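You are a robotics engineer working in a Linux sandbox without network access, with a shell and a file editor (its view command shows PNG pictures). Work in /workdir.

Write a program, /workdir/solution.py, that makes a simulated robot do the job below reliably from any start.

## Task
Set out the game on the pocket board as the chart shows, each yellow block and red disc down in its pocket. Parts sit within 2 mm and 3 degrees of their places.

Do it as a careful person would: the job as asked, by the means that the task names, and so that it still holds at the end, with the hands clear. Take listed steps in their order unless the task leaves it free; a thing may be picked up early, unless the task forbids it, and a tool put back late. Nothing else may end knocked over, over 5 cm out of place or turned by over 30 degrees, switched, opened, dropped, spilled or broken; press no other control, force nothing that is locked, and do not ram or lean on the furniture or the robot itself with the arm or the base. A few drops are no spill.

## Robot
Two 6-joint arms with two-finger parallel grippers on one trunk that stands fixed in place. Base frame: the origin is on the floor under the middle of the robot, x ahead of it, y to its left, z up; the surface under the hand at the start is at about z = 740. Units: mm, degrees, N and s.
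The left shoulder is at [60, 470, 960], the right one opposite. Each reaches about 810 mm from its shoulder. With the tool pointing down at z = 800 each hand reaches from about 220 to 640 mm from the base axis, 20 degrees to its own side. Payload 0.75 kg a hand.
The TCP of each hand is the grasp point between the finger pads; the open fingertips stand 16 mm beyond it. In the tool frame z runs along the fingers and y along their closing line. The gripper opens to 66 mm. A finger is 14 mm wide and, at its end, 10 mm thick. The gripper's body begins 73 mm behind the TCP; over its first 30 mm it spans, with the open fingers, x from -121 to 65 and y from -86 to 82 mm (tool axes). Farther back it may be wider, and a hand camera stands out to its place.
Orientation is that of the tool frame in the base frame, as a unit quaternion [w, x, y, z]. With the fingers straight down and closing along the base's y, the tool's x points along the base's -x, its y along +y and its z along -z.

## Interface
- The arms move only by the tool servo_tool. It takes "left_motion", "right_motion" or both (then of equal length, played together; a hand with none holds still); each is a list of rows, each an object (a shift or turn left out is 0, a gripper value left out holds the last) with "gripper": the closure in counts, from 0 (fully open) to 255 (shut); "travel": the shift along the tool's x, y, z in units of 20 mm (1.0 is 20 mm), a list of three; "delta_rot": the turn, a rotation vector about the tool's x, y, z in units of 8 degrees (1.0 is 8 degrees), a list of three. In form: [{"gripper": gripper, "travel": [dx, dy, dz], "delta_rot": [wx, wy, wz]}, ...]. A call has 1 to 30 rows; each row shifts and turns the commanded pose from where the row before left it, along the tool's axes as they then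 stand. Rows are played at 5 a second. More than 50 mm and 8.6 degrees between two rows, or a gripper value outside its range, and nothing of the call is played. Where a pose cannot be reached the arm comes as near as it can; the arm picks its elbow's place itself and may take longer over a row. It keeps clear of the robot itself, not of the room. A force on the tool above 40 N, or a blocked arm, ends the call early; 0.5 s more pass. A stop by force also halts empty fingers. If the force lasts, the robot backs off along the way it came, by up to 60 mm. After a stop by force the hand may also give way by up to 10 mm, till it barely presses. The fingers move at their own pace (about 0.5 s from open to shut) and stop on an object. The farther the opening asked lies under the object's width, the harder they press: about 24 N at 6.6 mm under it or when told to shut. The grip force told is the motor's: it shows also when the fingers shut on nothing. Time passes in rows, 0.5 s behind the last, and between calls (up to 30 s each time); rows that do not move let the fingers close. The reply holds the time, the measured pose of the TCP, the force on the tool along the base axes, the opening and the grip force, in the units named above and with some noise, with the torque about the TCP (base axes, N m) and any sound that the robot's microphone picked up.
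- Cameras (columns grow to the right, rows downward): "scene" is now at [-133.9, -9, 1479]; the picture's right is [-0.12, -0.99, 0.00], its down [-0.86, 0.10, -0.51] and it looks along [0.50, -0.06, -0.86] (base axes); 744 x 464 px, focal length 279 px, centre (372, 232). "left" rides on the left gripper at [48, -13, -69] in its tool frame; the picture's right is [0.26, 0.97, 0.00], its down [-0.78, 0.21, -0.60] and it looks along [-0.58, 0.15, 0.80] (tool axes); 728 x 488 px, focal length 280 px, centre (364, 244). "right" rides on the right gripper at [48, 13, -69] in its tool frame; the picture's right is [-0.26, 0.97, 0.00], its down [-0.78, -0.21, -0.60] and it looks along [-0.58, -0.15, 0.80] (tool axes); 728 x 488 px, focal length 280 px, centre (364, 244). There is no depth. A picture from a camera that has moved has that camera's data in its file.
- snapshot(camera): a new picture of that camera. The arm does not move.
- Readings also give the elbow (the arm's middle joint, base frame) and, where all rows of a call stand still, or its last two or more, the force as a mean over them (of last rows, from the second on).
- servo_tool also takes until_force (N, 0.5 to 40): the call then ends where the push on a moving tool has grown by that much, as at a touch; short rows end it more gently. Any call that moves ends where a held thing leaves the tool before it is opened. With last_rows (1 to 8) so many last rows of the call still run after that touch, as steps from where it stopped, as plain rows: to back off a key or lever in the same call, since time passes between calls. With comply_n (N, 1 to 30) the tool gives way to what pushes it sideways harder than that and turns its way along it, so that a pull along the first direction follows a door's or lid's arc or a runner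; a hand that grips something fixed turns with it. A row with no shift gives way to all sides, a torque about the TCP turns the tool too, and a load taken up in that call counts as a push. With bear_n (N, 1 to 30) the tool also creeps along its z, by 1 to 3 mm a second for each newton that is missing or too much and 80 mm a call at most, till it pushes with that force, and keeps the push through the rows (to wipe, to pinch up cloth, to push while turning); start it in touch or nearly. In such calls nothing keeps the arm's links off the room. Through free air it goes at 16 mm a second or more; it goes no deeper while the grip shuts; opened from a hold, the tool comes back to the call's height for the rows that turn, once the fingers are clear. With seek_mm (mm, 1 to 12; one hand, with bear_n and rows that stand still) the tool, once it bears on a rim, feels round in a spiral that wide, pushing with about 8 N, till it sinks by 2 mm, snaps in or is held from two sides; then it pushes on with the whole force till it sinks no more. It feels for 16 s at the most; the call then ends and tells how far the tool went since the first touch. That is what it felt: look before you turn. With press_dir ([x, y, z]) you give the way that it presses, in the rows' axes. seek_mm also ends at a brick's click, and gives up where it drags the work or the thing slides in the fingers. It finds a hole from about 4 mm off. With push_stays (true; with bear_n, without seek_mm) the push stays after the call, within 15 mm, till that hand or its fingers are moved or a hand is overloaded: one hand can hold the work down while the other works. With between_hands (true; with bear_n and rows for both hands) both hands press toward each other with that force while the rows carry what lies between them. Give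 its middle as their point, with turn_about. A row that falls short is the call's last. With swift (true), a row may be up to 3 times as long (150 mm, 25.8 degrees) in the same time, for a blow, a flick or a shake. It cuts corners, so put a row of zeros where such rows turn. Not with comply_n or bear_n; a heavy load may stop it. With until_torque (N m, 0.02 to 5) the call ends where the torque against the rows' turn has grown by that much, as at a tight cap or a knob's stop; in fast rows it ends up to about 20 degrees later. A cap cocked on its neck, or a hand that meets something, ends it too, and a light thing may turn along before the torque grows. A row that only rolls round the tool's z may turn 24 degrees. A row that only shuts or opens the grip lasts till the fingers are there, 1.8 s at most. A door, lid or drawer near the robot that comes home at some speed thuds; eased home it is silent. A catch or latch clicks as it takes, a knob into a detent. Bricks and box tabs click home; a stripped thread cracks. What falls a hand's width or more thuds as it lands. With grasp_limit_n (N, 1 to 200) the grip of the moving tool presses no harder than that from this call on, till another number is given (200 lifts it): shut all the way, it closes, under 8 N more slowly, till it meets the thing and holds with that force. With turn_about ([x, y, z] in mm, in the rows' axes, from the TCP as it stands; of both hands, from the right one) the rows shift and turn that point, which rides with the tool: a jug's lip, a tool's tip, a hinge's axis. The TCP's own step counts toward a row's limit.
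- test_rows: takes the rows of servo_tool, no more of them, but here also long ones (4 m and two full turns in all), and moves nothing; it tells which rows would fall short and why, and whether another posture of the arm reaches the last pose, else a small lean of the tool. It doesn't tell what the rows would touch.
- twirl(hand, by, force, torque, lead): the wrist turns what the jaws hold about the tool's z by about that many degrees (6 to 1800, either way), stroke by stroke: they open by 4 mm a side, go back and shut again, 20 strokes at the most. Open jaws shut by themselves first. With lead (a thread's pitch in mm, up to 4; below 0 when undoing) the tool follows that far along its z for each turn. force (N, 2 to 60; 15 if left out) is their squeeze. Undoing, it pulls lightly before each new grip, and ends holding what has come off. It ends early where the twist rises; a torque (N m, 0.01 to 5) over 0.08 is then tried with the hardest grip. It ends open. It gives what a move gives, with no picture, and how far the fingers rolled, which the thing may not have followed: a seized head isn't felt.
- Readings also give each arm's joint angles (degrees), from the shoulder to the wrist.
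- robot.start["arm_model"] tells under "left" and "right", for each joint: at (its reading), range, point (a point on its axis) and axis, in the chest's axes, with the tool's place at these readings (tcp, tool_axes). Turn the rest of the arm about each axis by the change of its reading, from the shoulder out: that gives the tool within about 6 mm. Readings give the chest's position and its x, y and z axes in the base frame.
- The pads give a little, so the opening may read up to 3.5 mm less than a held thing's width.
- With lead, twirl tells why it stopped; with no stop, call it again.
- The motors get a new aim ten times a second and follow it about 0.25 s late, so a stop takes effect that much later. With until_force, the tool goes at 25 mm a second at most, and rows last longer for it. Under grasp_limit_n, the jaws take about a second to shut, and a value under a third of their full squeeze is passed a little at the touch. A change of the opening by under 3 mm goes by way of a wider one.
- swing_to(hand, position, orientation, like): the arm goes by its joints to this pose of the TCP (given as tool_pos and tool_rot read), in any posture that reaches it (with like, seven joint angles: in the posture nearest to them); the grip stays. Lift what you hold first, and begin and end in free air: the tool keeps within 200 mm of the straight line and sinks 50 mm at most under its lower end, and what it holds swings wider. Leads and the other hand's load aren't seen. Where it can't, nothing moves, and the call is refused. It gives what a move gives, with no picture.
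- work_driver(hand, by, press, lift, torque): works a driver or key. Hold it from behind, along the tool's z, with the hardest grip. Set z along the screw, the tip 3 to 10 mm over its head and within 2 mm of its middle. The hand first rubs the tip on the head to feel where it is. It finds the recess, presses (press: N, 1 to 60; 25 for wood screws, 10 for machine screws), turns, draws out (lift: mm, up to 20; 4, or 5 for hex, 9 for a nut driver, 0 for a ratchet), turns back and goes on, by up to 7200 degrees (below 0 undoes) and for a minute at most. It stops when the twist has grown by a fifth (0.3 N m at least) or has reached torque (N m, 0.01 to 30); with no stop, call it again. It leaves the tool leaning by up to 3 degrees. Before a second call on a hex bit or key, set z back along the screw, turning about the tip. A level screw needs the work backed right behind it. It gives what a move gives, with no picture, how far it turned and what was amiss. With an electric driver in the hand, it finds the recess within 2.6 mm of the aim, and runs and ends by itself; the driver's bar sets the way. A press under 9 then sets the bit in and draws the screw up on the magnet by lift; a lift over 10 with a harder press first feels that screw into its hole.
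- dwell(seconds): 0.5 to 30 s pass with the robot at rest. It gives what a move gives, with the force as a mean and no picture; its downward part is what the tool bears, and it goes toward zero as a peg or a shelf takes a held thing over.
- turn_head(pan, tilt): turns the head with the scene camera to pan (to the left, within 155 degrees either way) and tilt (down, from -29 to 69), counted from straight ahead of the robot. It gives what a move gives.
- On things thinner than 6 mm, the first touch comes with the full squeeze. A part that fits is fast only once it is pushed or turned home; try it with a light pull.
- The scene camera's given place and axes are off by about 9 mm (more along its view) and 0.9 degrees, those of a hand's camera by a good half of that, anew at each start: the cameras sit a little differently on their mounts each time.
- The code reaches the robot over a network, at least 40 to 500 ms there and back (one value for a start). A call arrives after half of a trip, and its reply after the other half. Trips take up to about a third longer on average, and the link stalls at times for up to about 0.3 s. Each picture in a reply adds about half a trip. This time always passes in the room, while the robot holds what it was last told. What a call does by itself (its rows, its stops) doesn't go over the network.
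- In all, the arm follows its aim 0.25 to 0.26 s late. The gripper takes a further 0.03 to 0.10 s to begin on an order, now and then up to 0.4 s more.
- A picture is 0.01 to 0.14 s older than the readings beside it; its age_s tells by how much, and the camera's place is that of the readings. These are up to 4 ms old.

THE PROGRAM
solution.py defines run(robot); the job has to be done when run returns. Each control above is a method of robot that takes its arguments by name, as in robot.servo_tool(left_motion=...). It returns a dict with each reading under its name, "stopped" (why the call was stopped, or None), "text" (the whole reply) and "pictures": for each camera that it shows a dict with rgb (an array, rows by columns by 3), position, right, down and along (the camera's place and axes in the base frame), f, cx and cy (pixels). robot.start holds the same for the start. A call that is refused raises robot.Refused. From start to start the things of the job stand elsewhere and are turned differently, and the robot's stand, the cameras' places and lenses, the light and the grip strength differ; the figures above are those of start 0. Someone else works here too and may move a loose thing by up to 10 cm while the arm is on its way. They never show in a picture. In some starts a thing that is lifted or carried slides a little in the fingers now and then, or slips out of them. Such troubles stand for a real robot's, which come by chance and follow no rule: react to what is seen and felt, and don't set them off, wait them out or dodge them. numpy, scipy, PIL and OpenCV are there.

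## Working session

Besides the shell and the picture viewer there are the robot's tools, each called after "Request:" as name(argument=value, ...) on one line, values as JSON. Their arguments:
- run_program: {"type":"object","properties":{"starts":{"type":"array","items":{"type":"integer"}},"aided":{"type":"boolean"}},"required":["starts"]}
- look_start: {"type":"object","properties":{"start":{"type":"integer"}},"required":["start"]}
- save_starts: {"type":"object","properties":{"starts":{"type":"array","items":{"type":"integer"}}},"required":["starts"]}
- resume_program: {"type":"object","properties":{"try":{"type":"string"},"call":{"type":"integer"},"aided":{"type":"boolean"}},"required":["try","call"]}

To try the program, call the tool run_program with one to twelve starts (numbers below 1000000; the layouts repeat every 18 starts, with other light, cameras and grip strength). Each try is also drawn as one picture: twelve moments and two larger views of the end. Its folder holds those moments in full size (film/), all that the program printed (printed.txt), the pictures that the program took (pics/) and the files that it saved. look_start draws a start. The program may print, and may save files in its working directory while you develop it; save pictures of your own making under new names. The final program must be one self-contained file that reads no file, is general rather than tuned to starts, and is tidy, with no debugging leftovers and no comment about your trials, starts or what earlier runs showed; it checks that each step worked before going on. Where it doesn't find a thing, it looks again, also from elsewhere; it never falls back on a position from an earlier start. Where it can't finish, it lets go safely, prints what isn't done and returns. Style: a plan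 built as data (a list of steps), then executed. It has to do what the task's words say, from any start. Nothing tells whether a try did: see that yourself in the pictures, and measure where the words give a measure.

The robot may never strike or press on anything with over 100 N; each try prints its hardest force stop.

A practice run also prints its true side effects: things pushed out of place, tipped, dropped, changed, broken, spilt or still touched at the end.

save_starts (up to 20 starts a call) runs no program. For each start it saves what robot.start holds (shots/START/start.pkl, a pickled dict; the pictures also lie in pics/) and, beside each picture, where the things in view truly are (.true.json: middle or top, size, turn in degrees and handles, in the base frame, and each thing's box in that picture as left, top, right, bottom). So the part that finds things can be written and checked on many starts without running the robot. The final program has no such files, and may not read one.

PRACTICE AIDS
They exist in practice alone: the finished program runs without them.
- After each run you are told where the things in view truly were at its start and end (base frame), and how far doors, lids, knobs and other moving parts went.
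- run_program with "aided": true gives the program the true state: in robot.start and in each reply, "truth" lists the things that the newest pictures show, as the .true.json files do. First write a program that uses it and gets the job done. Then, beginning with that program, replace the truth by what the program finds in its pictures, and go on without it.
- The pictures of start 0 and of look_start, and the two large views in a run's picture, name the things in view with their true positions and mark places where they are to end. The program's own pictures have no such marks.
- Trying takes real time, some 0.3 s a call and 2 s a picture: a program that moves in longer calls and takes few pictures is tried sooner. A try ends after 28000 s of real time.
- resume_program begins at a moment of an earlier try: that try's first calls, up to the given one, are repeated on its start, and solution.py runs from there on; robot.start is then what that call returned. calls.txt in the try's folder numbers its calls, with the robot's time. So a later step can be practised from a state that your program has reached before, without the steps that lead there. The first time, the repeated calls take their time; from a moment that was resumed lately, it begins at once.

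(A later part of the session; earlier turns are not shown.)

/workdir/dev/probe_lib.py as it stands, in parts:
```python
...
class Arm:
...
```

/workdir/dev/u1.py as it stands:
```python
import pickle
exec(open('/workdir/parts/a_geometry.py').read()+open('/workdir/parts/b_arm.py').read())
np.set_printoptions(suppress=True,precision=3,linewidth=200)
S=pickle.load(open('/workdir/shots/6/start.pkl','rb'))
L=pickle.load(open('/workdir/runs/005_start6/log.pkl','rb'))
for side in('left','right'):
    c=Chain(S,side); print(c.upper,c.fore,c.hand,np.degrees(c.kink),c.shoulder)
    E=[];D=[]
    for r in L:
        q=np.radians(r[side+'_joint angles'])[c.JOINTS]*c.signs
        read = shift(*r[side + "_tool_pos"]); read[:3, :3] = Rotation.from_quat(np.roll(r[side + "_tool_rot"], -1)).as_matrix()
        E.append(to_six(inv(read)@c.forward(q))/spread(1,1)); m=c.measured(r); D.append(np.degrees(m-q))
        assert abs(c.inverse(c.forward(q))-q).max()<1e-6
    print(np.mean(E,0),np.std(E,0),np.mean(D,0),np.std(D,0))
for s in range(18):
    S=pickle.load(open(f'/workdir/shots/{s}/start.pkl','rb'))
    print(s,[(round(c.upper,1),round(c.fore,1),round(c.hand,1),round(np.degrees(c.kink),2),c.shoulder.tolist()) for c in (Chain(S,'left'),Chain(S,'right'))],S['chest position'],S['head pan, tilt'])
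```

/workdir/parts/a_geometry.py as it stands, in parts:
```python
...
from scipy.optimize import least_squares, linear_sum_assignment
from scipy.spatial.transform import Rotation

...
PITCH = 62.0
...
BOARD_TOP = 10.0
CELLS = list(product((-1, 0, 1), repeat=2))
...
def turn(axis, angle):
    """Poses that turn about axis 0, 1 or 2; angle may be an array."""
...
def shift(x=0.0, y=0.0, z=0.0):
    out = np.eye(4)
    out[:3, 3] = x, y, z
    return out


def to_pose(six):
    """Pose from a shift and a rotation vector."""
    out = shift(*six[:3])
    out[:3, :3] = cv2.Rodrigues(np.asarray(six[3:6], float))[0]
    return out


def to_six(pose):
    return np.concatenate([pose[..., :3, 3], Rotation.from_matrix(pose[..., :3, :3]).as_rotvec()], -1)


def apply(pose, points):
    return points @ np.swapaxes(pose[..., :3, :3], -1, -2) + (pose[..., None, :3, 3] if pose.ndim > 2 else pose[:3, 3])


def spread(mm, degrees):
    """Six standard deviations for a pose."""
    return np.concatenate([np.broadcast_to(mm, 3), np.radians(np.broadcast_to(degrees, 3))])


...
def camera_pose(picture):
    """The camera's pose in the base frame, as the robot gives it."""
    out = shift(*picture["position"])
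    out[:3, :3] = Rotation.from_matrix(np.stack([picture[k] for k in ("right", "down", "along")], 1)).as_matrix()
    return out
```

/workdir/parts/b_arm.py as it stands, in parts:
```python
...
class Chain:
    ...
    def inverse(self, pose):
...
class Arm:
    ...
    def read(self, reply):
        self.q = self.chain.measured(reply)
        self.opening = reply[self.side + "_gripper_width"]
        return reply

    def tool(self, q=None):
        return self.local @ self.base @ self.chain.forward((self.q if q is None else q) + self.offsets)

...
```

```bash
cd /workdir; python3 - <<'EOF'
import pickle
L=pickle.load(open('/workdir/runs/005_start6/log.pkl','rb'))
seen=set()
for r in L:
    k=tuple(r.keys())
    if k not in seen: seen.add(k); print(r['tag'],k); print(r['text'][:900])
EOF
sed -i "s/    for r in L:/    for r in [r for r in L if side+'_joint angles' in r]:/" dev/u1.py; python3 dev/u1.py | sed 's/np.float64//g'
```

```text
start ('stopped', 'text', 'time_s', 'left_tool_pos', 'left_tool_rot', 'left_force', 'left_ft_torque', 'left_gripper_width', 'left_finger_force', 'left_joint angles', 'left_elbow', 'right_tool_pos', 'right_tool_rot', 'right_force', 'right_ft_torque', 'right_gripper_width', 'right_finger_force', 'right_joint angles', 'right_elbow', 'chest position', 'chest axes', 'head pan, tilt', 'pictures', 'arm_model', 'tag')
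time_s: 0.0
left_tool_pos: [328.0, 130.5, 1032.5]
left_tool_rot: [-0.004, 0.001, 1.0, 0.006]
left_force: [1.1, -0.7, -0.7]
left_ft_torque: [0.02, -0.01, 0.0]
left_gripper_width: 66.2
left_finger_force: 0.1
left_joint angles: [51.7, 15.2, 0.0, 75.2, 0.0, 90.6, 51.5]
left_elbow: [144.2, 362.0, 1234.5]
right_tool_pos: [327.7, -130.4, 1030.9]
right_tool_rot: [-0.004, -0.002, 1.0, -0.006]
right_force: [-0.4, -0.3, 0.1]
right_ft_torque: [0.0, 0.04, 0.03]
right_gripper_width: 65.9
right_finger_force: 0.1
right_joint angles: [51.8, 15.1, 0.0, 75.6, 0.0, 90.3, 51.5]
right_elbow: [142.8, -362.1, 1232.6]
chest position: [-0.0, 0.1, 959.8]
chest axes: [[1.0, 0.0, 0.0], [0.0, 1.0, 0.0], [0.0, 0.0, 1.0]]
head pan, tilt: [-6.1, 61.2]
go ('stopped', 'text', 'time_s', 'left_tool_pos', 'left_tool_rot', 'left_force', 'left_ft_torque', 'left_gripper_width', 'left_finger_force', 'left_joint angles', 'left_elbow', 'right_tool_pos', 'right_tool_rot', 'right_force', 'right_ft_torque', 'right_gripper_width', 'right_finger_force', 'right_joint angles', 'right_elbow', "left joints allow a turn about the tool's z of", 'chest position', 'chest axes', 'head pan, tilt', 'pictures', 'tag', 'cmd_p', 'cmd_R', 'side')
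time_s: 2.8
left_tool_pos: [301.6, 397.5, 1049.5]
left_tool_rot: [-0.003, -0.001, 1.0, -0.003]
left_force: [2.4, -1.6, 1.2]
left_ft_torque: [-0.03, -0.11, 0.02]
left_gripper_width: 66.2
left_finger_force: 0.1
left_joint angles: [16.3, -20.0, 0.0, 112.5, 0.5, 87.7, 16.4]
left_elbow: [15.2, 479.6, 1261.0]
right_tool_pos: [327.7, -130.3, 1031.1]
right_tool_rot: [-0.004, -0.002, 1.0, -0.006]
right_force: [-0.9, -0.3, -0.1]
right_ft_torque: [0.0, -0.01, -0.01]
right_gripper_width: 65.9
right_finger_force: 0.1
right_joint angles: [51.8, 15.1, 0.0, 75.5, 0.0, 90.3, 51.5]
right_elbow: [142.8, -362.1, 1232.6]
left joints allow a turn about the tool's z of: [190.0, -160.0]
chest position: [-0.0, 0.1, 959.8]
chest axes: [[1.0, 0.0, 0.0], [0.0, 1.0, 0.0], [0.0, 0.0, 1.0]]
head pan, tilt: [-6.1, 61.2]
go ('stopped', 'text', 'time_s', 'left_tool_pos', 'left_tool_rot', 'left_force', 'left_ft_torque', 'left_gripper_width', 'left_finger_force', 'left_joint angles', 'left_elbow', 'right_tool_pos', 'right_tool_rot', 'right_force', 'right_ft_torque', 'right_gripper_width', 'right_finger_force', 'right_joint angles', 'right_elbow', "right joints allow a turn about the tool's z of", 'chest position', 'chest axes', 'head pan, tilt', 'pictures', 'tag', 'cmd_p', 'cmd_R', 'side')
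time_s: 5.7
left_tool_pos: [300.7, 397.9, 1049.4]
left_tool_rot: [-0.004, -0.001, 1.0, -0.003]
left_force: [1.6, -0.4, 0.8]
left_ft_torque: [0.02, -0.06, -0.01]
left_gripper_width: 66.2
left_finger_force: 0.0
left_joint angles: [16.3, -20.2, 0.0, 112.6, 0.5, 87.8, 16.3]
left_elbow: [14.8, 483.9, 1262.0]
right_tool_pos: [301.2, -399.6, 1049.8]
right_tool_rot: [-0.002, -0.001, 1.0, 0.004]
right_force: [2.4, 0.5, 1.2]
right_ft_torque: [-0.01, -0.01, 0.0]
right_gripper_width: 65.9
right_finger_force: 0.0
right_joint angles: [15.8, -20.3, 0.0, 112.7, 0.5, 87.7, 15.7]
right_elbow: [15.4, -483.3, 1265.0]
right joints allow a turn about the tool's z of: [160.0, -190.0]
chest position: [-0.0, 0.1, 959.8]
chest axes: [[1.0, 0.0, 0.0], [0.0, 1.0, 0.0], [0.0, 0.0, 1.0]]
head pan, tilt: [-6.1, 61.2]
cal ('stopped', 'text', 'taken', 'pictures', 'tag', 'side')
taken
305.8603112533563 300.03716436468335 199.82692511270847 11.214271646658322 [ 60. 470. 960.]
[ 0.181  0.033  0.08  -0.013  0.07   0.082] [0.26  0.236 0.281 0.055 0.076 0.058] [ 0.012  0.001 -0.018 -0.008 -0.028 -0.031] [0.026 0.028 0.027 0.021 0.032 0.021]
305.8252115179519 300.00568327950054 199.82564900432575 11.22880281184504 [  60. -470.  960.]
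[ 0.013  0.065  0.044 -0.028  0.01  -0.019] [0.238 0.229 0.284 0.054 0.073 0.055] [-0.004 -0.004 -0.001 -0.013  0.006  0.006] [0.023 0.029 0.024 0.024 0.027 0.021]
0 [((305.9), (300.1), (199.7), (11.22), [60.0, 470.0, 960.0]), ((305.8), (300.0), (199.7), (11.23), [60.0, -470.0, 960.0])] [-0.0, -0.0, 959.8] [-7.0, 59.6]
1 [((305.9), (300.0), (199.7), (11.23), [60.0, 470.0, 960.0]), ((305.8), (299.9), (199.8), (11.23), [60.0, -470.0, 960.0])] [0.2, 0.1, 960.1] [-0.3, 65.1]
2 [((305.8), (300.0), (199.7), (11.23), [60.0, 470.0, 960.0]), ((305.8), (300.0), (199.8), (11.23), [60.0, -470.0, 960.0])] [0.0, 0.0, 960.0] [-8.1, 58.8]
3 [((305.9), (300.0), (199.7), (11.22), [60.0, 470.0, 960.0]), ((305.9), (300.0), (199.7), (11.22), [60.0, -470.0, 960.0])] [0.2, 0.1, 960.0] [-10.2, 50.1]
4 [((305.8), (300.1), (199.7), (11.22), [60.0, 470.0, 960.0]), ((305.8), (300.0), (199.7), (11.23), [60.0, -470.0, 960.0])] [-0.0, -0.2, 960.0] [10.1, 48.2]
5 [((305.9), (300.1), (199.7), (11.21), [60.0, 470.0, 960.0]), ((305.8), (300.1), (199.7), (11.22), [60.0, -470.0, 960.0])] [0.1, 0.1, 960.0] [1.9, 53.1]
6 [((305.9), (300.0), (199.8), (11.21), [60.0, 470.0, 960.0]), ((305.8), (300.0), (199.8), (11.23), [60.0, -470.0, 960.0])] [-0.0, 0.1, 959.8] [-6.1, 61.2]
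7 [((305.8), (300.0), (199.7), (11.23), [60.0, 470.0, 960.0]), ((305.8), (300.0), (199.7), (11.23), [60.0, -470.0, 960.0])] [0.1, -0.1, 960.0] [15.4, 56.9]
8 [((305.9), (300.0), (199.7), (11.23), [60.0, 470.0, 960.0]), ((305.8), (300.0), (199.7), (11.23), [60.0, -470.0, 960.0])] [0.0, 0.1, 959.9] [-0.2, 55.0]
9 [((305.9), (300.0), (199.7), (11.23), [60.0, 470.0, 960.0]), ((305.8), (299.9), (199.7), (11.23), [60.0, -470.0, 960.0])] [0.0, -0.2, 960.1] [-14.8, 65.8]
10 [((305.9), (300.0), (199.7), (11.23), [60.0, 470.0, 960.0]), ((305.8), (300.0), (199.7), (11.23), [60.0, -470.0, 960.0])] [-0.0, 0.1, 960.1] [0.0, 45.7]
11 [((305.8), (300.0), (199.7), (11.22), [60.0, 470.0, 960.0]), ((305.9), (299.9), (199.8), (11.23), [60.0, -470.0, 960.0])] [-0.1, 0.0, 960.0] [-20.0, 60.8]
12 [((305.8), (300.0), (199.7), (11.23), [60.0, 470.0, 960.0]), ((305.9), (299.9), (199.7), (11.22), [60.0, -470.0, 960.0])] [0.1, 0.1, 960.0] [-1.1, 46.1]
13 [((305.9), (300.0), (199.8), (11.23), [60.0, 470.0, 960.0]), ((305.8), (300.0), (199.7), (11.22), [60.0, -470.0, 960.0])] [0.0, 0.0, 960.0] [-11.0, 38.7]
14 [((305.9), (300.0), (199.7), (11.22), [60.0, 470.0, 960.0]), ((305.8), (300.0), (199.7), (11.23), [60.0, -470.0, 960.0])] [0.1, -0.0, 960.0] [-28.3, 52.1]
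15 [((305.9), (300.0), (199.7), (11.23), [60.0, 470.0, 960.0]), ((305.9), (300.0), (199.7), (11.23), [60.0, -470.0, 960.0])] [0.1, 0.0, 959.9] [14.2, 60.2]
16 [((305.8), (300.0), (199.7), (11.23), [60.0, 470.0, 960.0]), ((305.8), (300.0), (199.7), (11.23), [60.0, -470.0, 960.0])] [-0.1, -0.2, 960.1] [-12.3, 43.3]
17 [((305.9), (300.0), (199.7), (11.22), [60.0, 470.0, 960.0]), ((305.9), (299.9), (199.7), (11.23), [60.0, -470.0, 960.0])] [-0.0, -0.0, 959.9] [-4.0, 48.6]
```

```bash
cd /workdir; python3 - <<'EOF'
import pickle,numpy as np,cv2
ims=[]
for s in (6,):
    L=pickle.load(open(f'/workdir/runs/006_start{s}/log.pkl','rb'))
    for i,d in enumerate(L):
        if d['tag']=='fing' and d['pictures']:
            side=list(d['pictures'])[0]; p=d['pictures'][side]; print(side,L[i-1][side+'_gripper_width'],p['position'],p['right'],p['f'],p['cx'],p['cy'],p['rgb'].shape)
            if side=='right': ims.append((255*(p['rgb']/255.)**.6).astype('u1'))
while len(ims)%2: ims.append(ims[0]*0)
cv2.imwrite('/tmp/o.png',np.vstack([np.hstack(ims[i:i+2]) for i in range(0,len(ims),2)])[...,::-1])
EOF
```

```text
left 66.2 [ 401.9  240.3 1248.5] [-0.0501  0.9626 -0.2665] 279.7 364.0 244.0 (488, 728, 3)
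left 48.2 [ 401.7  240.  1248.1] [-0.0479  0.9632 -0.2647] 279.7 364.0 244.0 (488, 728, 3)
left 29.8 [ 402.2  238.9 1247.6] [-0.0484  0.9633 -0.2643] 279.7 364.0 244.0 (488, 728, 3)
left 14.2 [ 402.   238.9 1246.6] [-0.0458  0.9643 -0.2609] 279.7 364.0 244.0 (488, 728, 3)
left 0.0 [ 401.8  238.4 1246.2] [-0.0461  0.9635 -0.2639] 279.7 364.0 244.0 (488, 728, 3)
right 65.9 [ 401.6  -88.7 1244.2] [0.047  0.967  0.2505] 279.7 364.0 244.0 (488, 728, 3)
right 47.9 [ 401.7  -88.7 1244.5] [0.0469 0.9669 0.2507] 279.7 364.0 244.0 (488, 728, 3)
right 29.8 [ 401.8  -87.9 1244.2] [0.0478 0.9665 0.2524] 279.7 364.0 244.0 (488, 728, 3)
right 14.0 [ 401.6  -87.7 1245.7] [0.0483 0.966  0.2542] 279.7 364.0 244.0 (488, 728, 3)
right 0.2 [ 401.5  -87.6 1245.7] [0.0488 0.9657 0.2552] 279.7 364.0 244.0 (488, 728, 3)
```

View /tmp/o.png

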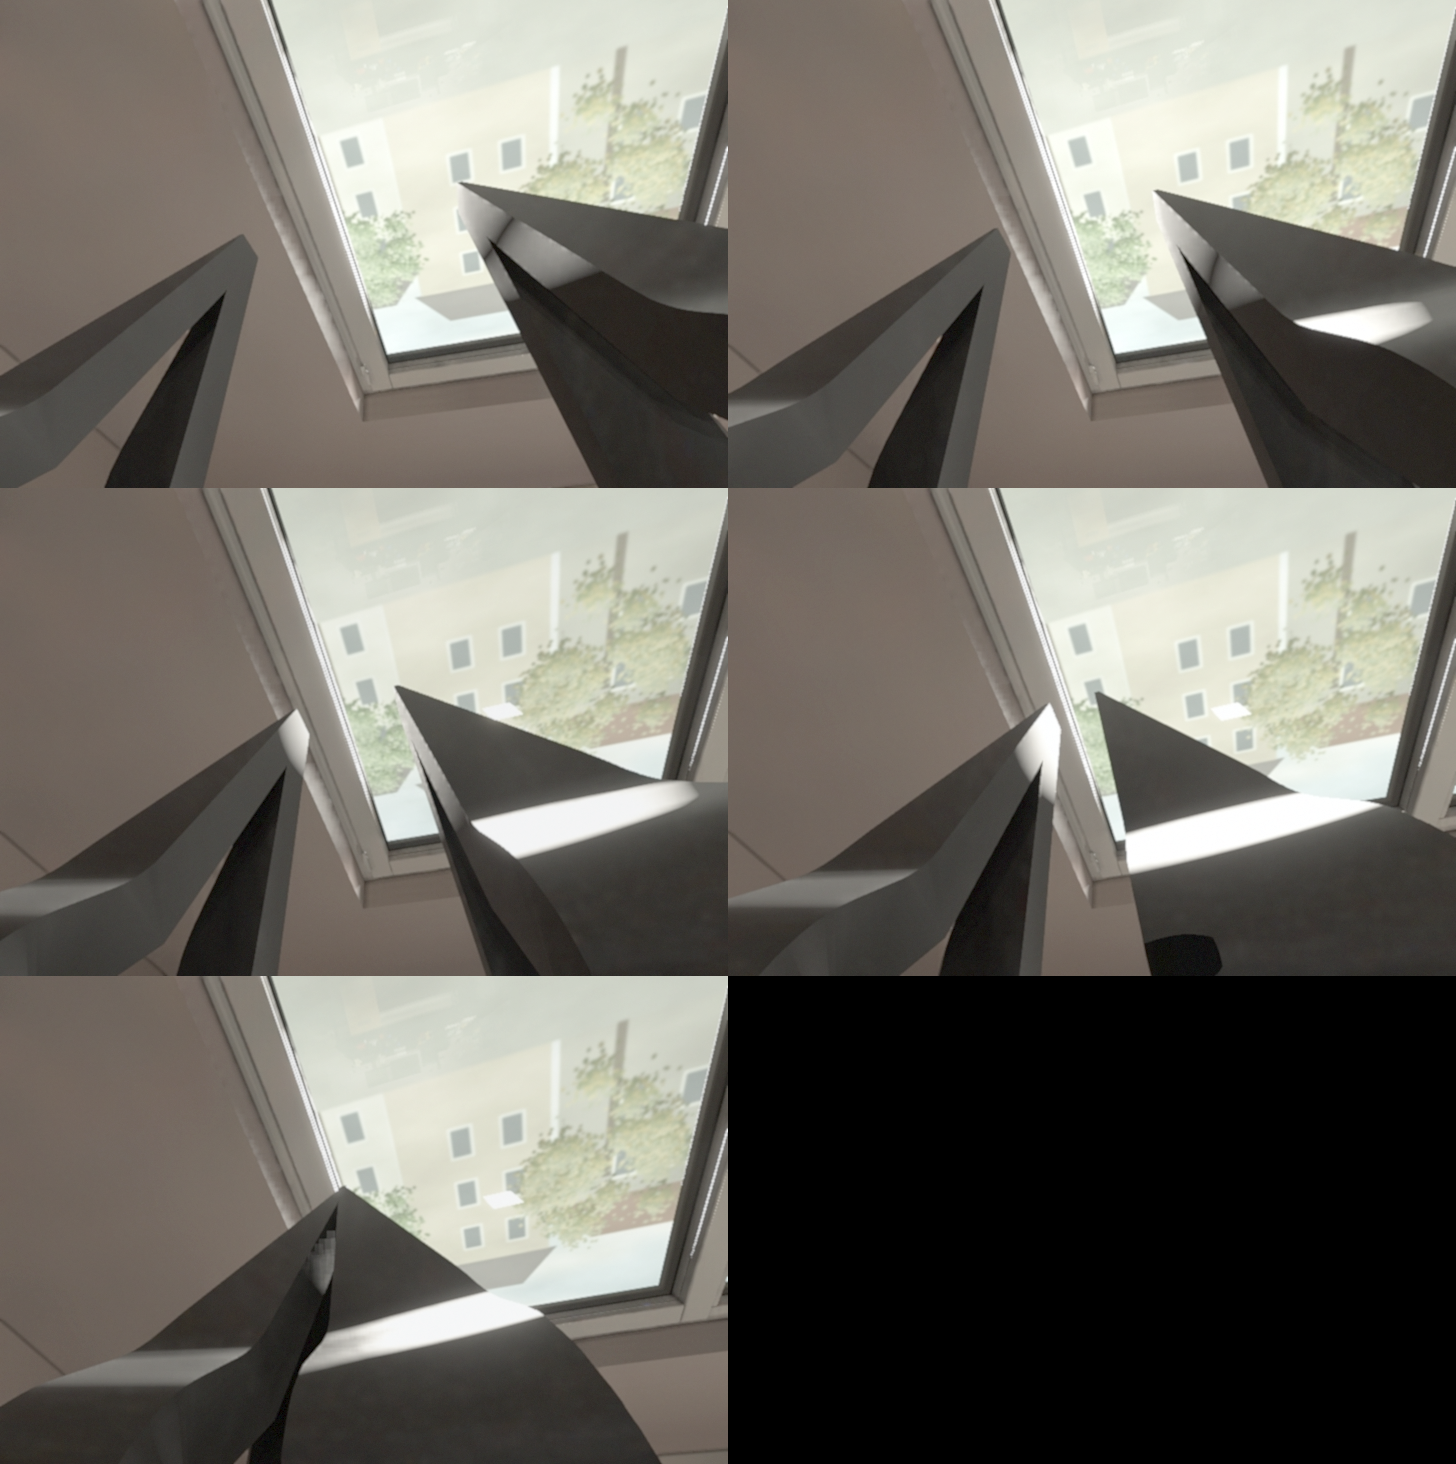

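```bash
cd /workdir/parts; cat > c_shapes.py <<'EOF'

# ---------------------------------------------------------------- shapes

class Solid:
    """A convex body."""

    def __init__(self, corners):
        self.corners = np.asarray(corners, float)
        self.planes = np.unique(ConvexHull(self.corners).equations.round(5), axis=0)

    def cuts(self, eye, points, grow=0.0, beyond=False):
        """Whether the solid lies on the way from the eye to each point (with beyond: anywhere on that ray)."""
        outside = self.planes[:, :3] @ eye + self.planes[:, 3] - grow
        rate = (points - eye) @ self.planes[:, :3].T
        at = -outside / np.where(rate == 0, 1e-9, rate)
        enter = np.where(rate < 0, at, 0).max(1)
        leave = np.where(rate >= 0, at, np.inf).min(1)
        return enter < np.minimum(leave, np.inf if beyond else 1)

    def distance(self, points):
        return (points @ self.planes[:, :3].T + self.planes[:, 3]).max(-1)


class Prism(Solid):
    """An upright prism, with points along its edges and the two faces that meet at each."""

    def __init__(self, outline, bottom, top):
        outline = np.asarray(outline, float)
        super().__init__([(x, y, z) for z in (bottom, top) for x, y in outline])
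        up, samples = np.array([0, 0, 1.0]), []
        ring = np.c_[outline, np.zeros(len(outline))]
        sides = np.cross(np.roll(ring, -1, 0) - ring, up)
        sides /= norm(sides, axis=1)[:, None]
        for k, (a, b) in enumerate(zip(ring, np.roll(ring, -1, 0))):
            for start, end, faces in ((a + top * up, b + top * up, (sides[k], up)),
                                      (a + bottom * up, b + bottom * up, (sides[k], -up)),
                                      (a + bottom * up, a + top * up, (sides[k], sides[k - 1]))):
                count = int(norm(end - start) / 1.2) + 1
                samples += [(start + (end - start) * (i + 0.5) / count, (end - start) / norm(end - start), *faces)
                            for i in range(count)]
        self.points, self.tangents, self.first, self.second = np.swapaxes(np.array(samples), 0, 1)


def box(half_x, half_y, bottom, top):
    return Prism([(half_x, half_y), (-half_x, half_y), (-half_x, -half_y), (half_x, -half_y)], bottom, top)


def cylinder(radius, bottom, top, sides):
    angles = np.arange(sides) * 2 * np.pi / sides
    return Prism(radius * np.c_[np.cos(angles), np.sin(angles)], bottom, top)


@dataclass(eq=False)
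class Kind:
    """A sort of piece. Its origin is the middle of its underside."""
    name: str
    colour: str
    parts: list
    studs: list
    height: float
    mouth: float
    seat: float


DISC = Kind("disc", "red", [cylinder(24.5, 0, 12, 64)], [], 12.0, BOARD_TOP, BOARD_TOP - 3.0)
BLOCK = Kind("block", "yellow", [box(15.9, 15.9, 0, 9.6), box(15.9, 7.9, 9.6, 38.4)],
             [box(14.4, 14.4, 9.6, 11.3), box(14.4, 6.4, 38.4, 40.1)], 38.4, BOARD_TOP - 3.0, BOARD_TOP - 6.0)


@dataclass(eq=False)
class Piece:
    kind: Kind
    pose: np.ndarray

    def solids(self):
        return [(solid, self.pose) for solid in self.kind.parts + self.kind.studs]


def finger_solids(side):
    """A finger in tool axes, with its pad at y = 0, from sections (height over the tip, x from, x to, thickness)."""
    sections = [(0, -0.8, 8.8, 1.8), (30, -11.7, 14.7, 15.2), (48, -18.3, 22.0, 30.0), (70, -26.0, 27.0, 42.0)]
    rings = [[(x, side * y, 16 - h) for x in (back, front) for y in (-0.25 + 0.06 * h, thick)]
             for h, back, front, thick in sections]
    return [Solid(a + b) for a, b in zip(rings, rings[1:])]


FINGERS = {side: finger_solids(side) for side in (-1, 1)}


def fingers_at(tool, opening):
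    return [(solid, tool @ shift(y=side * opening / 2)) for side in FINGERS for solid in FINGERS[side]]

EOF
sed -i 's/^from scipy.spatial.transform import Rotation/from scipy.spatial import ConvexHull\nfrom scipy.spatial.transform import Rotation/' a_geometry.py
cat > d_view.py <<'EOF'

# ---------------------------------------------------------------- pictures

class View:
    """A picture, the pose of its camera and the fingers that stand in front of it."""

    def __init__(self, picture, pose, fingers=()):
        self.rgb = picture["rgb"].astype(np.float32)
        self.focal = picture["f"]
        self.centre = np.array([picture["cx"], picture["cy"]]) - 0.5
        self.pose = pose
        self.fingers = [(solid, inv(pose) @ place) for solid, place in fingers]
        self.grey = cv2.GaussianBlur(self.rgb.mean(2), (0, 0), 0.8)

    @property
    def eye(self):
        return self.pose[:3, 3]

    def project(self, points):
        local = apply(inv(self.pose), points)
        return local[..., :2] / np.maximum(local[..., 2:], 1.0) * self.focal + self.centre

    def inside(self, pixels, border=0):
        return ((pixels >= border) & (pixels <= np.array(self.grey.shape[::-1]) - 1 - border)).all(-1)

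    def ground(self, pixels, height):
        """Where the rays through these pixels meet a level plane."""
        flat = (np.asarray(pixels, float) - self.centre) / self.focal
        rays = np.concatenate([flat, np.ones_like(flat[..., :1])], -1) @ self.pose[:3, :3].T
        return self.eye + rays * (height - self.eye[2]) / np.minimum(rays[..., 2:], -1e-3)

    def blockers(self, solids=()):
        return [(solid, self.pose @ place) for solid, place in self.fingers] + list(solids)

    def hidden(self, points, solids=(), grow=1.0):
        out = np.zeros(len(points), bool)
        for solid, place in self.blockers(solids):
            back = inv(place)
            out |= solid.cuts(apply(back, self.eye), apply(back, points), grow)
        return out

    def cover(self, solids):
        """Mask of the pixels that these solids cover."""
        mask = np.zeros(self.grey.shape, np.uint8)
        for solid, place in solids:
            pixels = np.clip(self.project(apply(place, solid.corners)), -2e4, 2e4)
            cv2.fillConvexPoly(mask, cv2.convexHull(np.round(pixels * 8).astype(np.int32)), 1, shift=3)
        return mask


@dataclass
class Fit:
    """A pose fitted to edges: how many edge points were looked for, how many agree, and how firmly they fix it."""
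    pose: np.ndarray
    sought: int = 0
    agreeing: int = 0
    information: np.ndarray = field(default_factory=lambda: np.zeros((6, 6)))

    @property
    def share(self):
        return self.agreeing / max(self.sought, 1)


def find_edges(image, pixels, normals, radius):
    """Offset and steepness of the steepest fall of the image along each normal."""
    steps = np.arange(-radius - 1, radius + 1.01, 0.5)
    at = pixels[:, None] + normals[:, None] * steps[:, None]
    values = map_coordinates(image, [at[..., 1], at[..., 0]], order=1, mode="nearest")
    falls, steps = values[:, :-2] - values[:, 2:], steps[1:-1]
    best = (falls * (1 - 0.3 * (steps / (radius + 1)) ** 2)).argmax(1).clip(1, len(steps) - 2)
    before, peak, after = (falls[np.arange(len(best)), best + k] for k in (-1, 0, 1))
    return steps[best] + 0.25 * np.clip((before - after) / np.minimum(before - 2 * peak + after, -1e-6), -2, 2), peak


def fit_edges(view, image, edges, start, deviations, radii, steepness, swell=(0.0, 0.05)):
    """Fits a body's pose so that its edges lie where the image falls off.

    edges(view, pose) gives points, tangents and the directions of the fall, in the body's axes. The pose is held
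    near start by the deviations. swell is the expected shift of all edges in pixels, with its deviation.
    """
    fit, bias = Fit(start), swell[0]
    prior = np.diag(1 / np.r_[deviations, swell[1]] ** 2)
    for radius in radii:
        points, tangents, falling = edges(view, fit.pose)
        pixels, ahead, aside = (view.project(apply(fit.pose, points + 0.05 * d)) for d in (0, tangents, falling))
        normals = (ahead - pixels)[:, ::-1] * [-1, 1]
        normals *= (np.sign(((aside - pixels) * normals).sum(1)) / (norm(normals, axis=1) + 1e-12))[:, None]
        worth = np.minimum(norm(ahead - pixels, axis=1) / 0.05 / 3, 1)
        seen = view.inside(pixels, radius + 2)
        if seen.sum() < 8:
            return Fit(fit.pose)
        points, pixels, normals, worth = points[seen], pixels[seen], normals[seen], worth[seen]
        offsets, peaks = find_edges(image, pixels, normals, radius)
        found, targets = peaks > steepness, pixels + normals * offsets[:, None]
        scale = max(0.35, radius / 5)
        for _ in range(4):
            nudged = np.array([fit.pose @ to_pose(v) for v in 1e-4 * np.eye(7, 6)])
            misses = ((view.project(apply(nudged, points)) - targets) * normals).sum(-1) + bias
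            slopes = np.c_[(misses[:6] - misses[6]).T / 1e-4, np.ones(len(points))]
            weights = found * worth / (1 + (misses[6] / scale) ** 2) / (2 * scale) ** 2
            information = slopes.T @ (slopes * weights[:, None])
            away = np.r_[to_six(inv(start) @ fit.pose), bias - swell[0]]
            step = -np.linalg.solve(information + prior, slopes.T @ (weights * misses[6]) + prior @ away)
            fit.pose, bias = fit.pose @ to_pose(step), bias + step[6]
        fit = Fit(fit.pose, len(points), int((found & (abs(misses[6]) < 1)).sum()), information[:6, :6])
    return fit


# ---------------------------------------------------------------- the board

def checker_edges():
    """Points on the edges between dark and light cells, and between dark cells and the frame."""
    samples = []
    for (i, j), (di, dj) in product(CELLS, ((1, 0), (-1, 0), (0, 1), (0, -1))):
        if (i + j) % 2 == 0:
            out, along = np.array([di, dj, 0.0]), np.array([-dj, di, 0.0])
            middle = np.array([i * PITCH, j * PITCH, BOARD_TOP]) + out * PITCH / 2
            samples += [(middle + along * s, along, -out) for s in np.linspace(-28, 28, 29)]
    return np.swapaxes(np.array(samples), 0, 1)


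CHECKER_EDGES = checker_edges()


def search_board(view, span, degrees, solids=()):
    """Matches the checker pattern within span of where it is expected. Gives the correlation and the pose."""
    def correlate(image, template):
        return cv2.matchTemplate(image, template, cv2.TM_CCORR)

    free = 1 - cv2.dilate(view.cover(view.blockers(solids)), np.ones((15, 15), np.uint8)).astype(np.float32)
    parity = np.round(np.arange(-92, 93, 2.0) / PITCH) % 2
    pattern = np.where(parity[:, None] == parity, -1, 1).astype(np.float32)
    axis = np.arange(-92 - span, 93 + span, 2.0)
    plane = np.stack(np.broadcast_arrays(axis[:, None], axis, BOARD_TOP), -1)
    best = (-1.0, np.eye(4))
    for yaw in np.radians(np.arange(-degrees, degrees + 1, 2)):
        pixels = view.project(apply(turn(2, yaw), plane)).astype(np.float32)
        known = (cv2.remap(free, pixels, None, cv2.INTER_LINEAR) > 0.99).astype(np.float32)
        grey = (cv2.remap(view.grey, pixels, None, cv2.INTER_LINEAR) - 128) * known
        count = correlate(known, pattern ** 2) + 1
        total, marks = correlate(grey, pattern ** 2), correlate(known, pattern)
        variance = np.maximum(correlate(grey ** 2, pattern ** 2) - total ** 2 / count, 100 * count)
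        score = (correlate(grey, pattern) - total * marks / count) / np.sqrt(variance * np.maximum(count - marks ** 2 / count, 1))
        score *= np.clip(count / pattern.size, 0, 1) ** 0.25
        i, j = np.unravel_index(score.argmax(), score.shape)
        if score[i, j] > best[0]:
            best = (score[i, j], turn(2, yaw) @ shift(2 * i - span, 2 * j - span))
    return best


def fit_board(view, start, deviations, radii, solids=()):
    def edges(view, pose):
        return CHECKER_EDGES[:, ~view.hidden(apply(pose, CHECKER_EDGES[0]), solids, 1.5)]

    return fit_edges(view, view.grey, edges, start, deviations, radii, 8.0, (0.35, 0.3))

EOF
cd /workdir; cat > dev/lib.py <<'EOF'
import glob,pickle
exec(''.join(open(f).read() for f in sorted(glob.glob('/workdir/parts/[a-y]_*.py'))))
np.set_printoptions(suppress=True,precision=2,linewidth=200)
def draw(view,solids=(),points=None,gamma=.7,col=(0,255,0)):
    o=(255*(view.rgb/255.)**gamma).astype('u1').copy()
    for s in solids:
        cs,_=cv2.findContours(view.cover([s]),cv2.RETR_EXTERNAL,cv2.CHAIN_APPROX_NONE); cv2.drawContours(o,cs,-1,col,1)
    if points is not None:
        for u in view.project(points): cv2.circle(o,tuple(np.round(u).astype(int).tolist()),1,(0,0,255),-1)
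    return o
def sheet(ims,cols,out='/tmp/o.png',scale=1):
    ims=list(ims); h=max(i.shape[0] for i in ims); w=max(i.shape[1] for i in ims)
    ims=[np.pad(i,((0,h-i.shape[0]),(0,w-i.shape[1]),(0,0))) for i in ims]
    while len(ims)%cols: ims.append(ims[0]*0)
    o=np.vstack([np.hstack(ims[i:i+cols]) for i in range(0,len(ims),cols)])
    cv2.imwrite(out,cv2.resize(o,None,fx=scale,fy=scale,interpolation=cv2.INTER_AREA if scale<1 else cv2.INTER_CUBIC)[...,::-1])
EOF
cat > dev/u2.py <<'EOF'
exec(open('/workdir/dev/lib.py').read())
import time
S,obs=pickle.load(open('/workdir/dev/cal6.pkl','rb'))
L=pickle.load(open('/workdir/runs/005_start6/log.pkl','rb'))
class R: start=S
ims=[]
for side in ('left','right'):
    a=Arm(R,side); a.base=shift(-430,0,-740)
    for d in [d for d in L if d['tag']=='cal' and side in d['pictures']][::3]:
        p=d['pictures'][side]; a.q=a.chain.inverse(camera_pose(p)@inv(a.mount))
        t=time.time()
        v=View(p,a.tool()@a.mount,fingers_at(a.tool(),66))
        sc,T=search_board(v,60,10); t1=time.time()
        f=fit_board(v,T,spread(20,6),(14,8,4,2,2))
        print(side,round(sc,2),f.sought,f.agreeing,to_six(f.pose)/spread(1,1),np.sqrt(np.diag(inv(f.information)))/spread(1,1),round(t1-t,2),round(time.time()-t1,2))
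        ims.append(draw(v,v.blockers(),apply(f.pose,CHECKER_EDGES[0])))
sheet(ims,4,scale=.5)
EOF
python3 dev/u2.py
```

```text
Traceback (most recent call last):
  File "/workdir/dev/u2.py", line 8, in <module>
    a=Arm(R,side); a.base=shift(-430,0,-740)
  File "<string>", line 159, in __init__
TypeError: 'NoneType' object is not subscriptable
```

View /tmp/o.png

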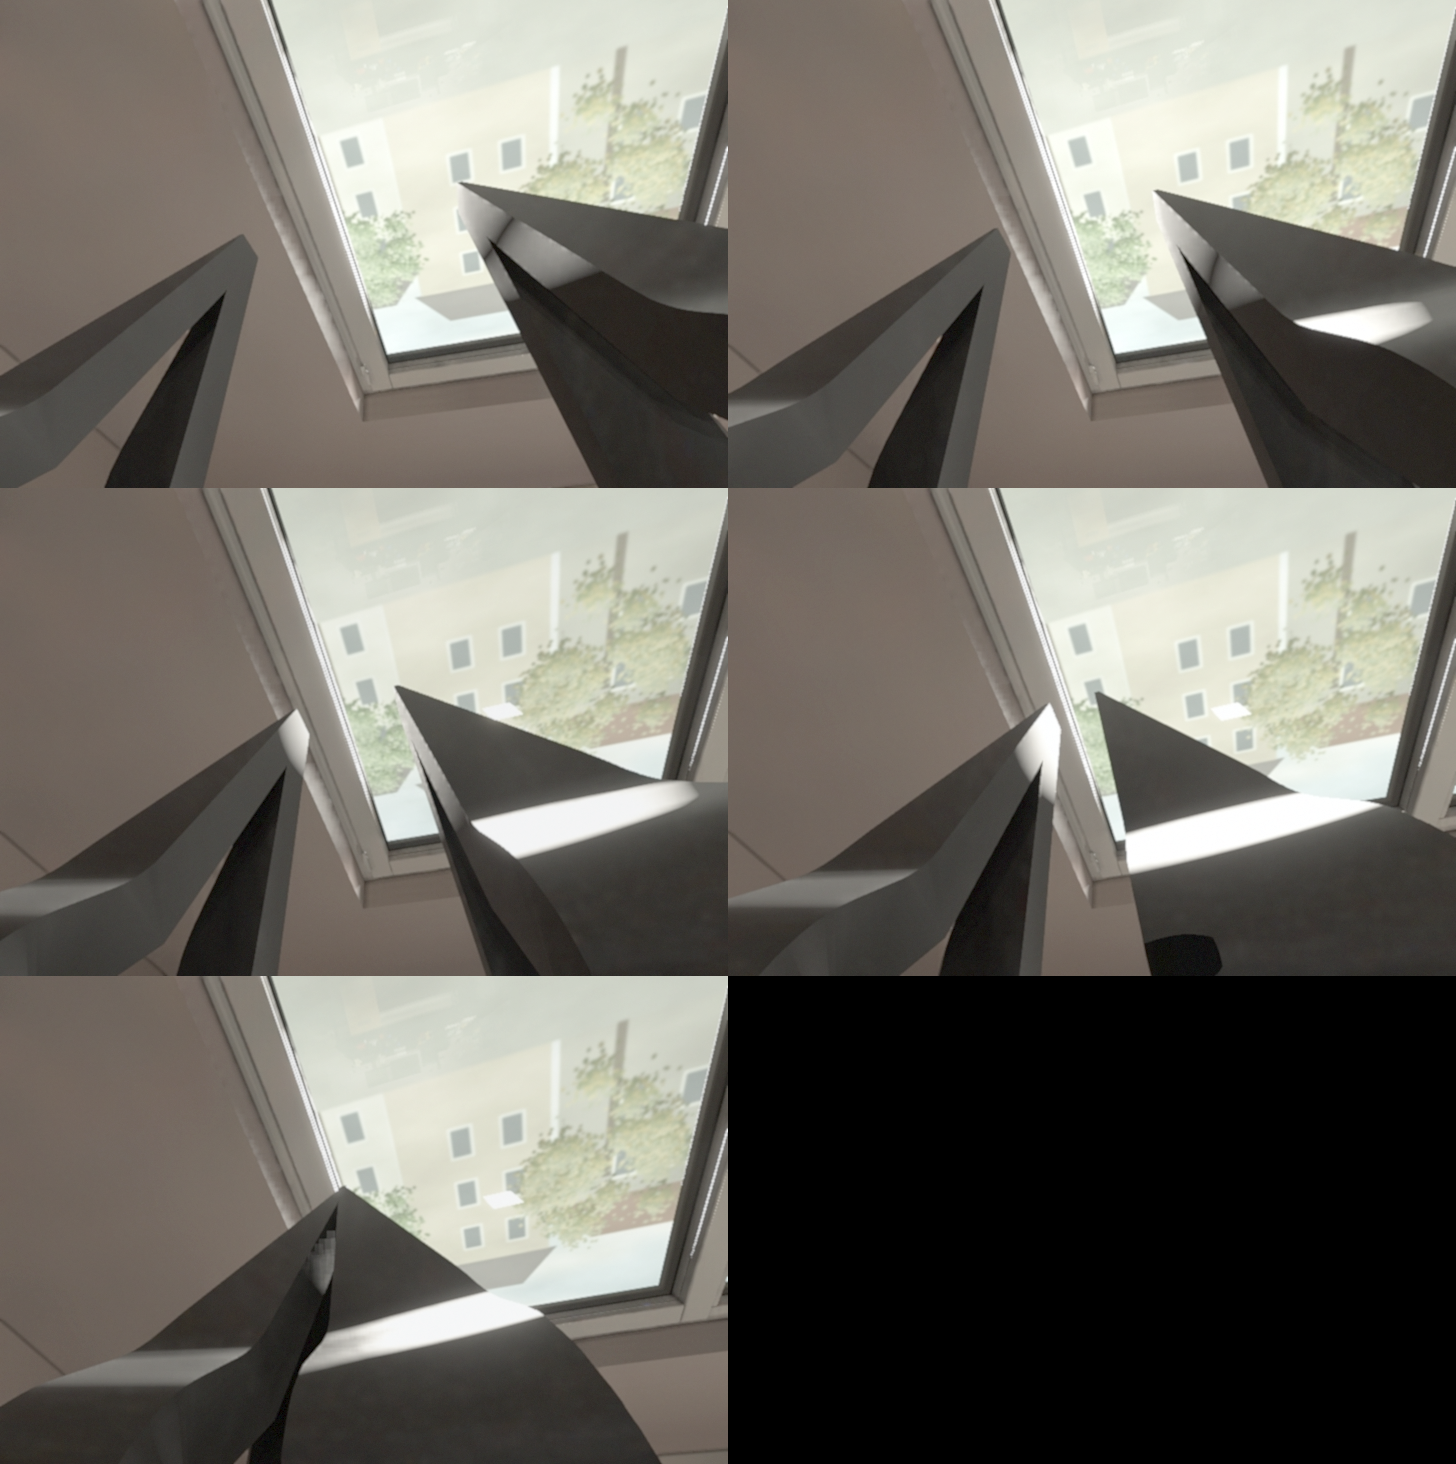

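```bash
cd /workdir; rm /tmp/o.png; sed -i "s#^S,obs=.*#S=pickle.load(open('/workdir/shots/6/start.pkl','rb'))#" dev/u2.py; python3 dev/u2.py
```

```text
left 0.8 515 515 [-2.81  4.77 -5.19  1.92 -5.47 -2.73] [0.08 0.17 0.21 0.13 0.13 0.07] 0.45 0.03
left 0.73 550 543 [ -5.79 -29.    11.08  -1.13  -4.87  -4.4 ] [0.11 0.07 0.16 0.13 0.1  0.06] 0.4 0.04
left 0.75 518 518 [  7.61  10.07 -16.02   2.08  -4.85  -0.95] [0.21 0.37 0.44 0.17 0.19 0.11] 0.38 0.04
left 0.7 468 456 [ -5.03 -32.11   9.39  -1.06  -4.48  -4.86] [0.11 0.08 0.14 0.1  0.11 0.07] 0.4 0.03
left 0.88 492 492 [  3.38 -19.67   6.25  -0.57  -5.39  -2.41] [0.12 0.08 0.28 0.24 0.2  0.07] 0.38 0.03
left 0.85 545 540 [-5.78 -7.88  6.3   0.63 -5.48 -3.57] [0.12 0.17 0.25 0.14 0.15 0.08] 0.38 0.04
left 0.68 479 458 [ -4.87 -28.     7.83  -0.98  -4.77  -4.48] [0.08 0.07 0.11 0.08 0.08 0.06] 0.38 0.03
left 0.79 512 509 [  2.   -23.82   7.07  -0.95  -5.37  -2.46] [0.1  0.08 0.22 0.22 0.17 0.06] 0.38 0.03
right 0.62 443 443 [-5.46 -9.89 14.05 -0.67 -0.16  0.61] [0.09 0.05 0.09 0.07 0.07 0.05] 0.38 0.03
right 0.74 494 493 [-0.22 -4.67 15.21 -0.11  0.06  0.83] [0.07 0.11 0.12 0.08 0.11 0.06] 0.38 0.03
right 0.78 454 453 [ 0.19 -4.75 15.76 -0.28 -0.02  0.81] [0.07 0.07 0.16 0.11 0.14 0.05] 0.38 0.03
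right 0.75 420 419 [-1.57 -5.28 15.74 -0.41  0.08  0.82] [0.06 0.07 0.13 0.13 0.13 0.05] 0.38 0.03
right 0.8 449 449 [-5.25 -6.99 16.04 -0.55  0.18  0.93] [0.06 0.06 0.16 0.14 0.16 0.04] 0.38 0.03
right 0.7 387 385 [-7.63 -8.53 14.07 -0.74 -0.04  0.61] [0.11 0.07 0.13 0.1  0.11 0.06] 0.38 0.03
right 0.71 497 497 [-2.88 -6.31 16.04 -0.5   0.13  0.81] [0.05 0.05 0.09 0.09 0.08 0.04] 0.38 0.03
right 0.7 407 407 [-8.2  -6.12 14.84 -0.77  0.22  0.71] [0.08 0.05 0.11 0.08 0.1  0.05] 0.38 0.03
```

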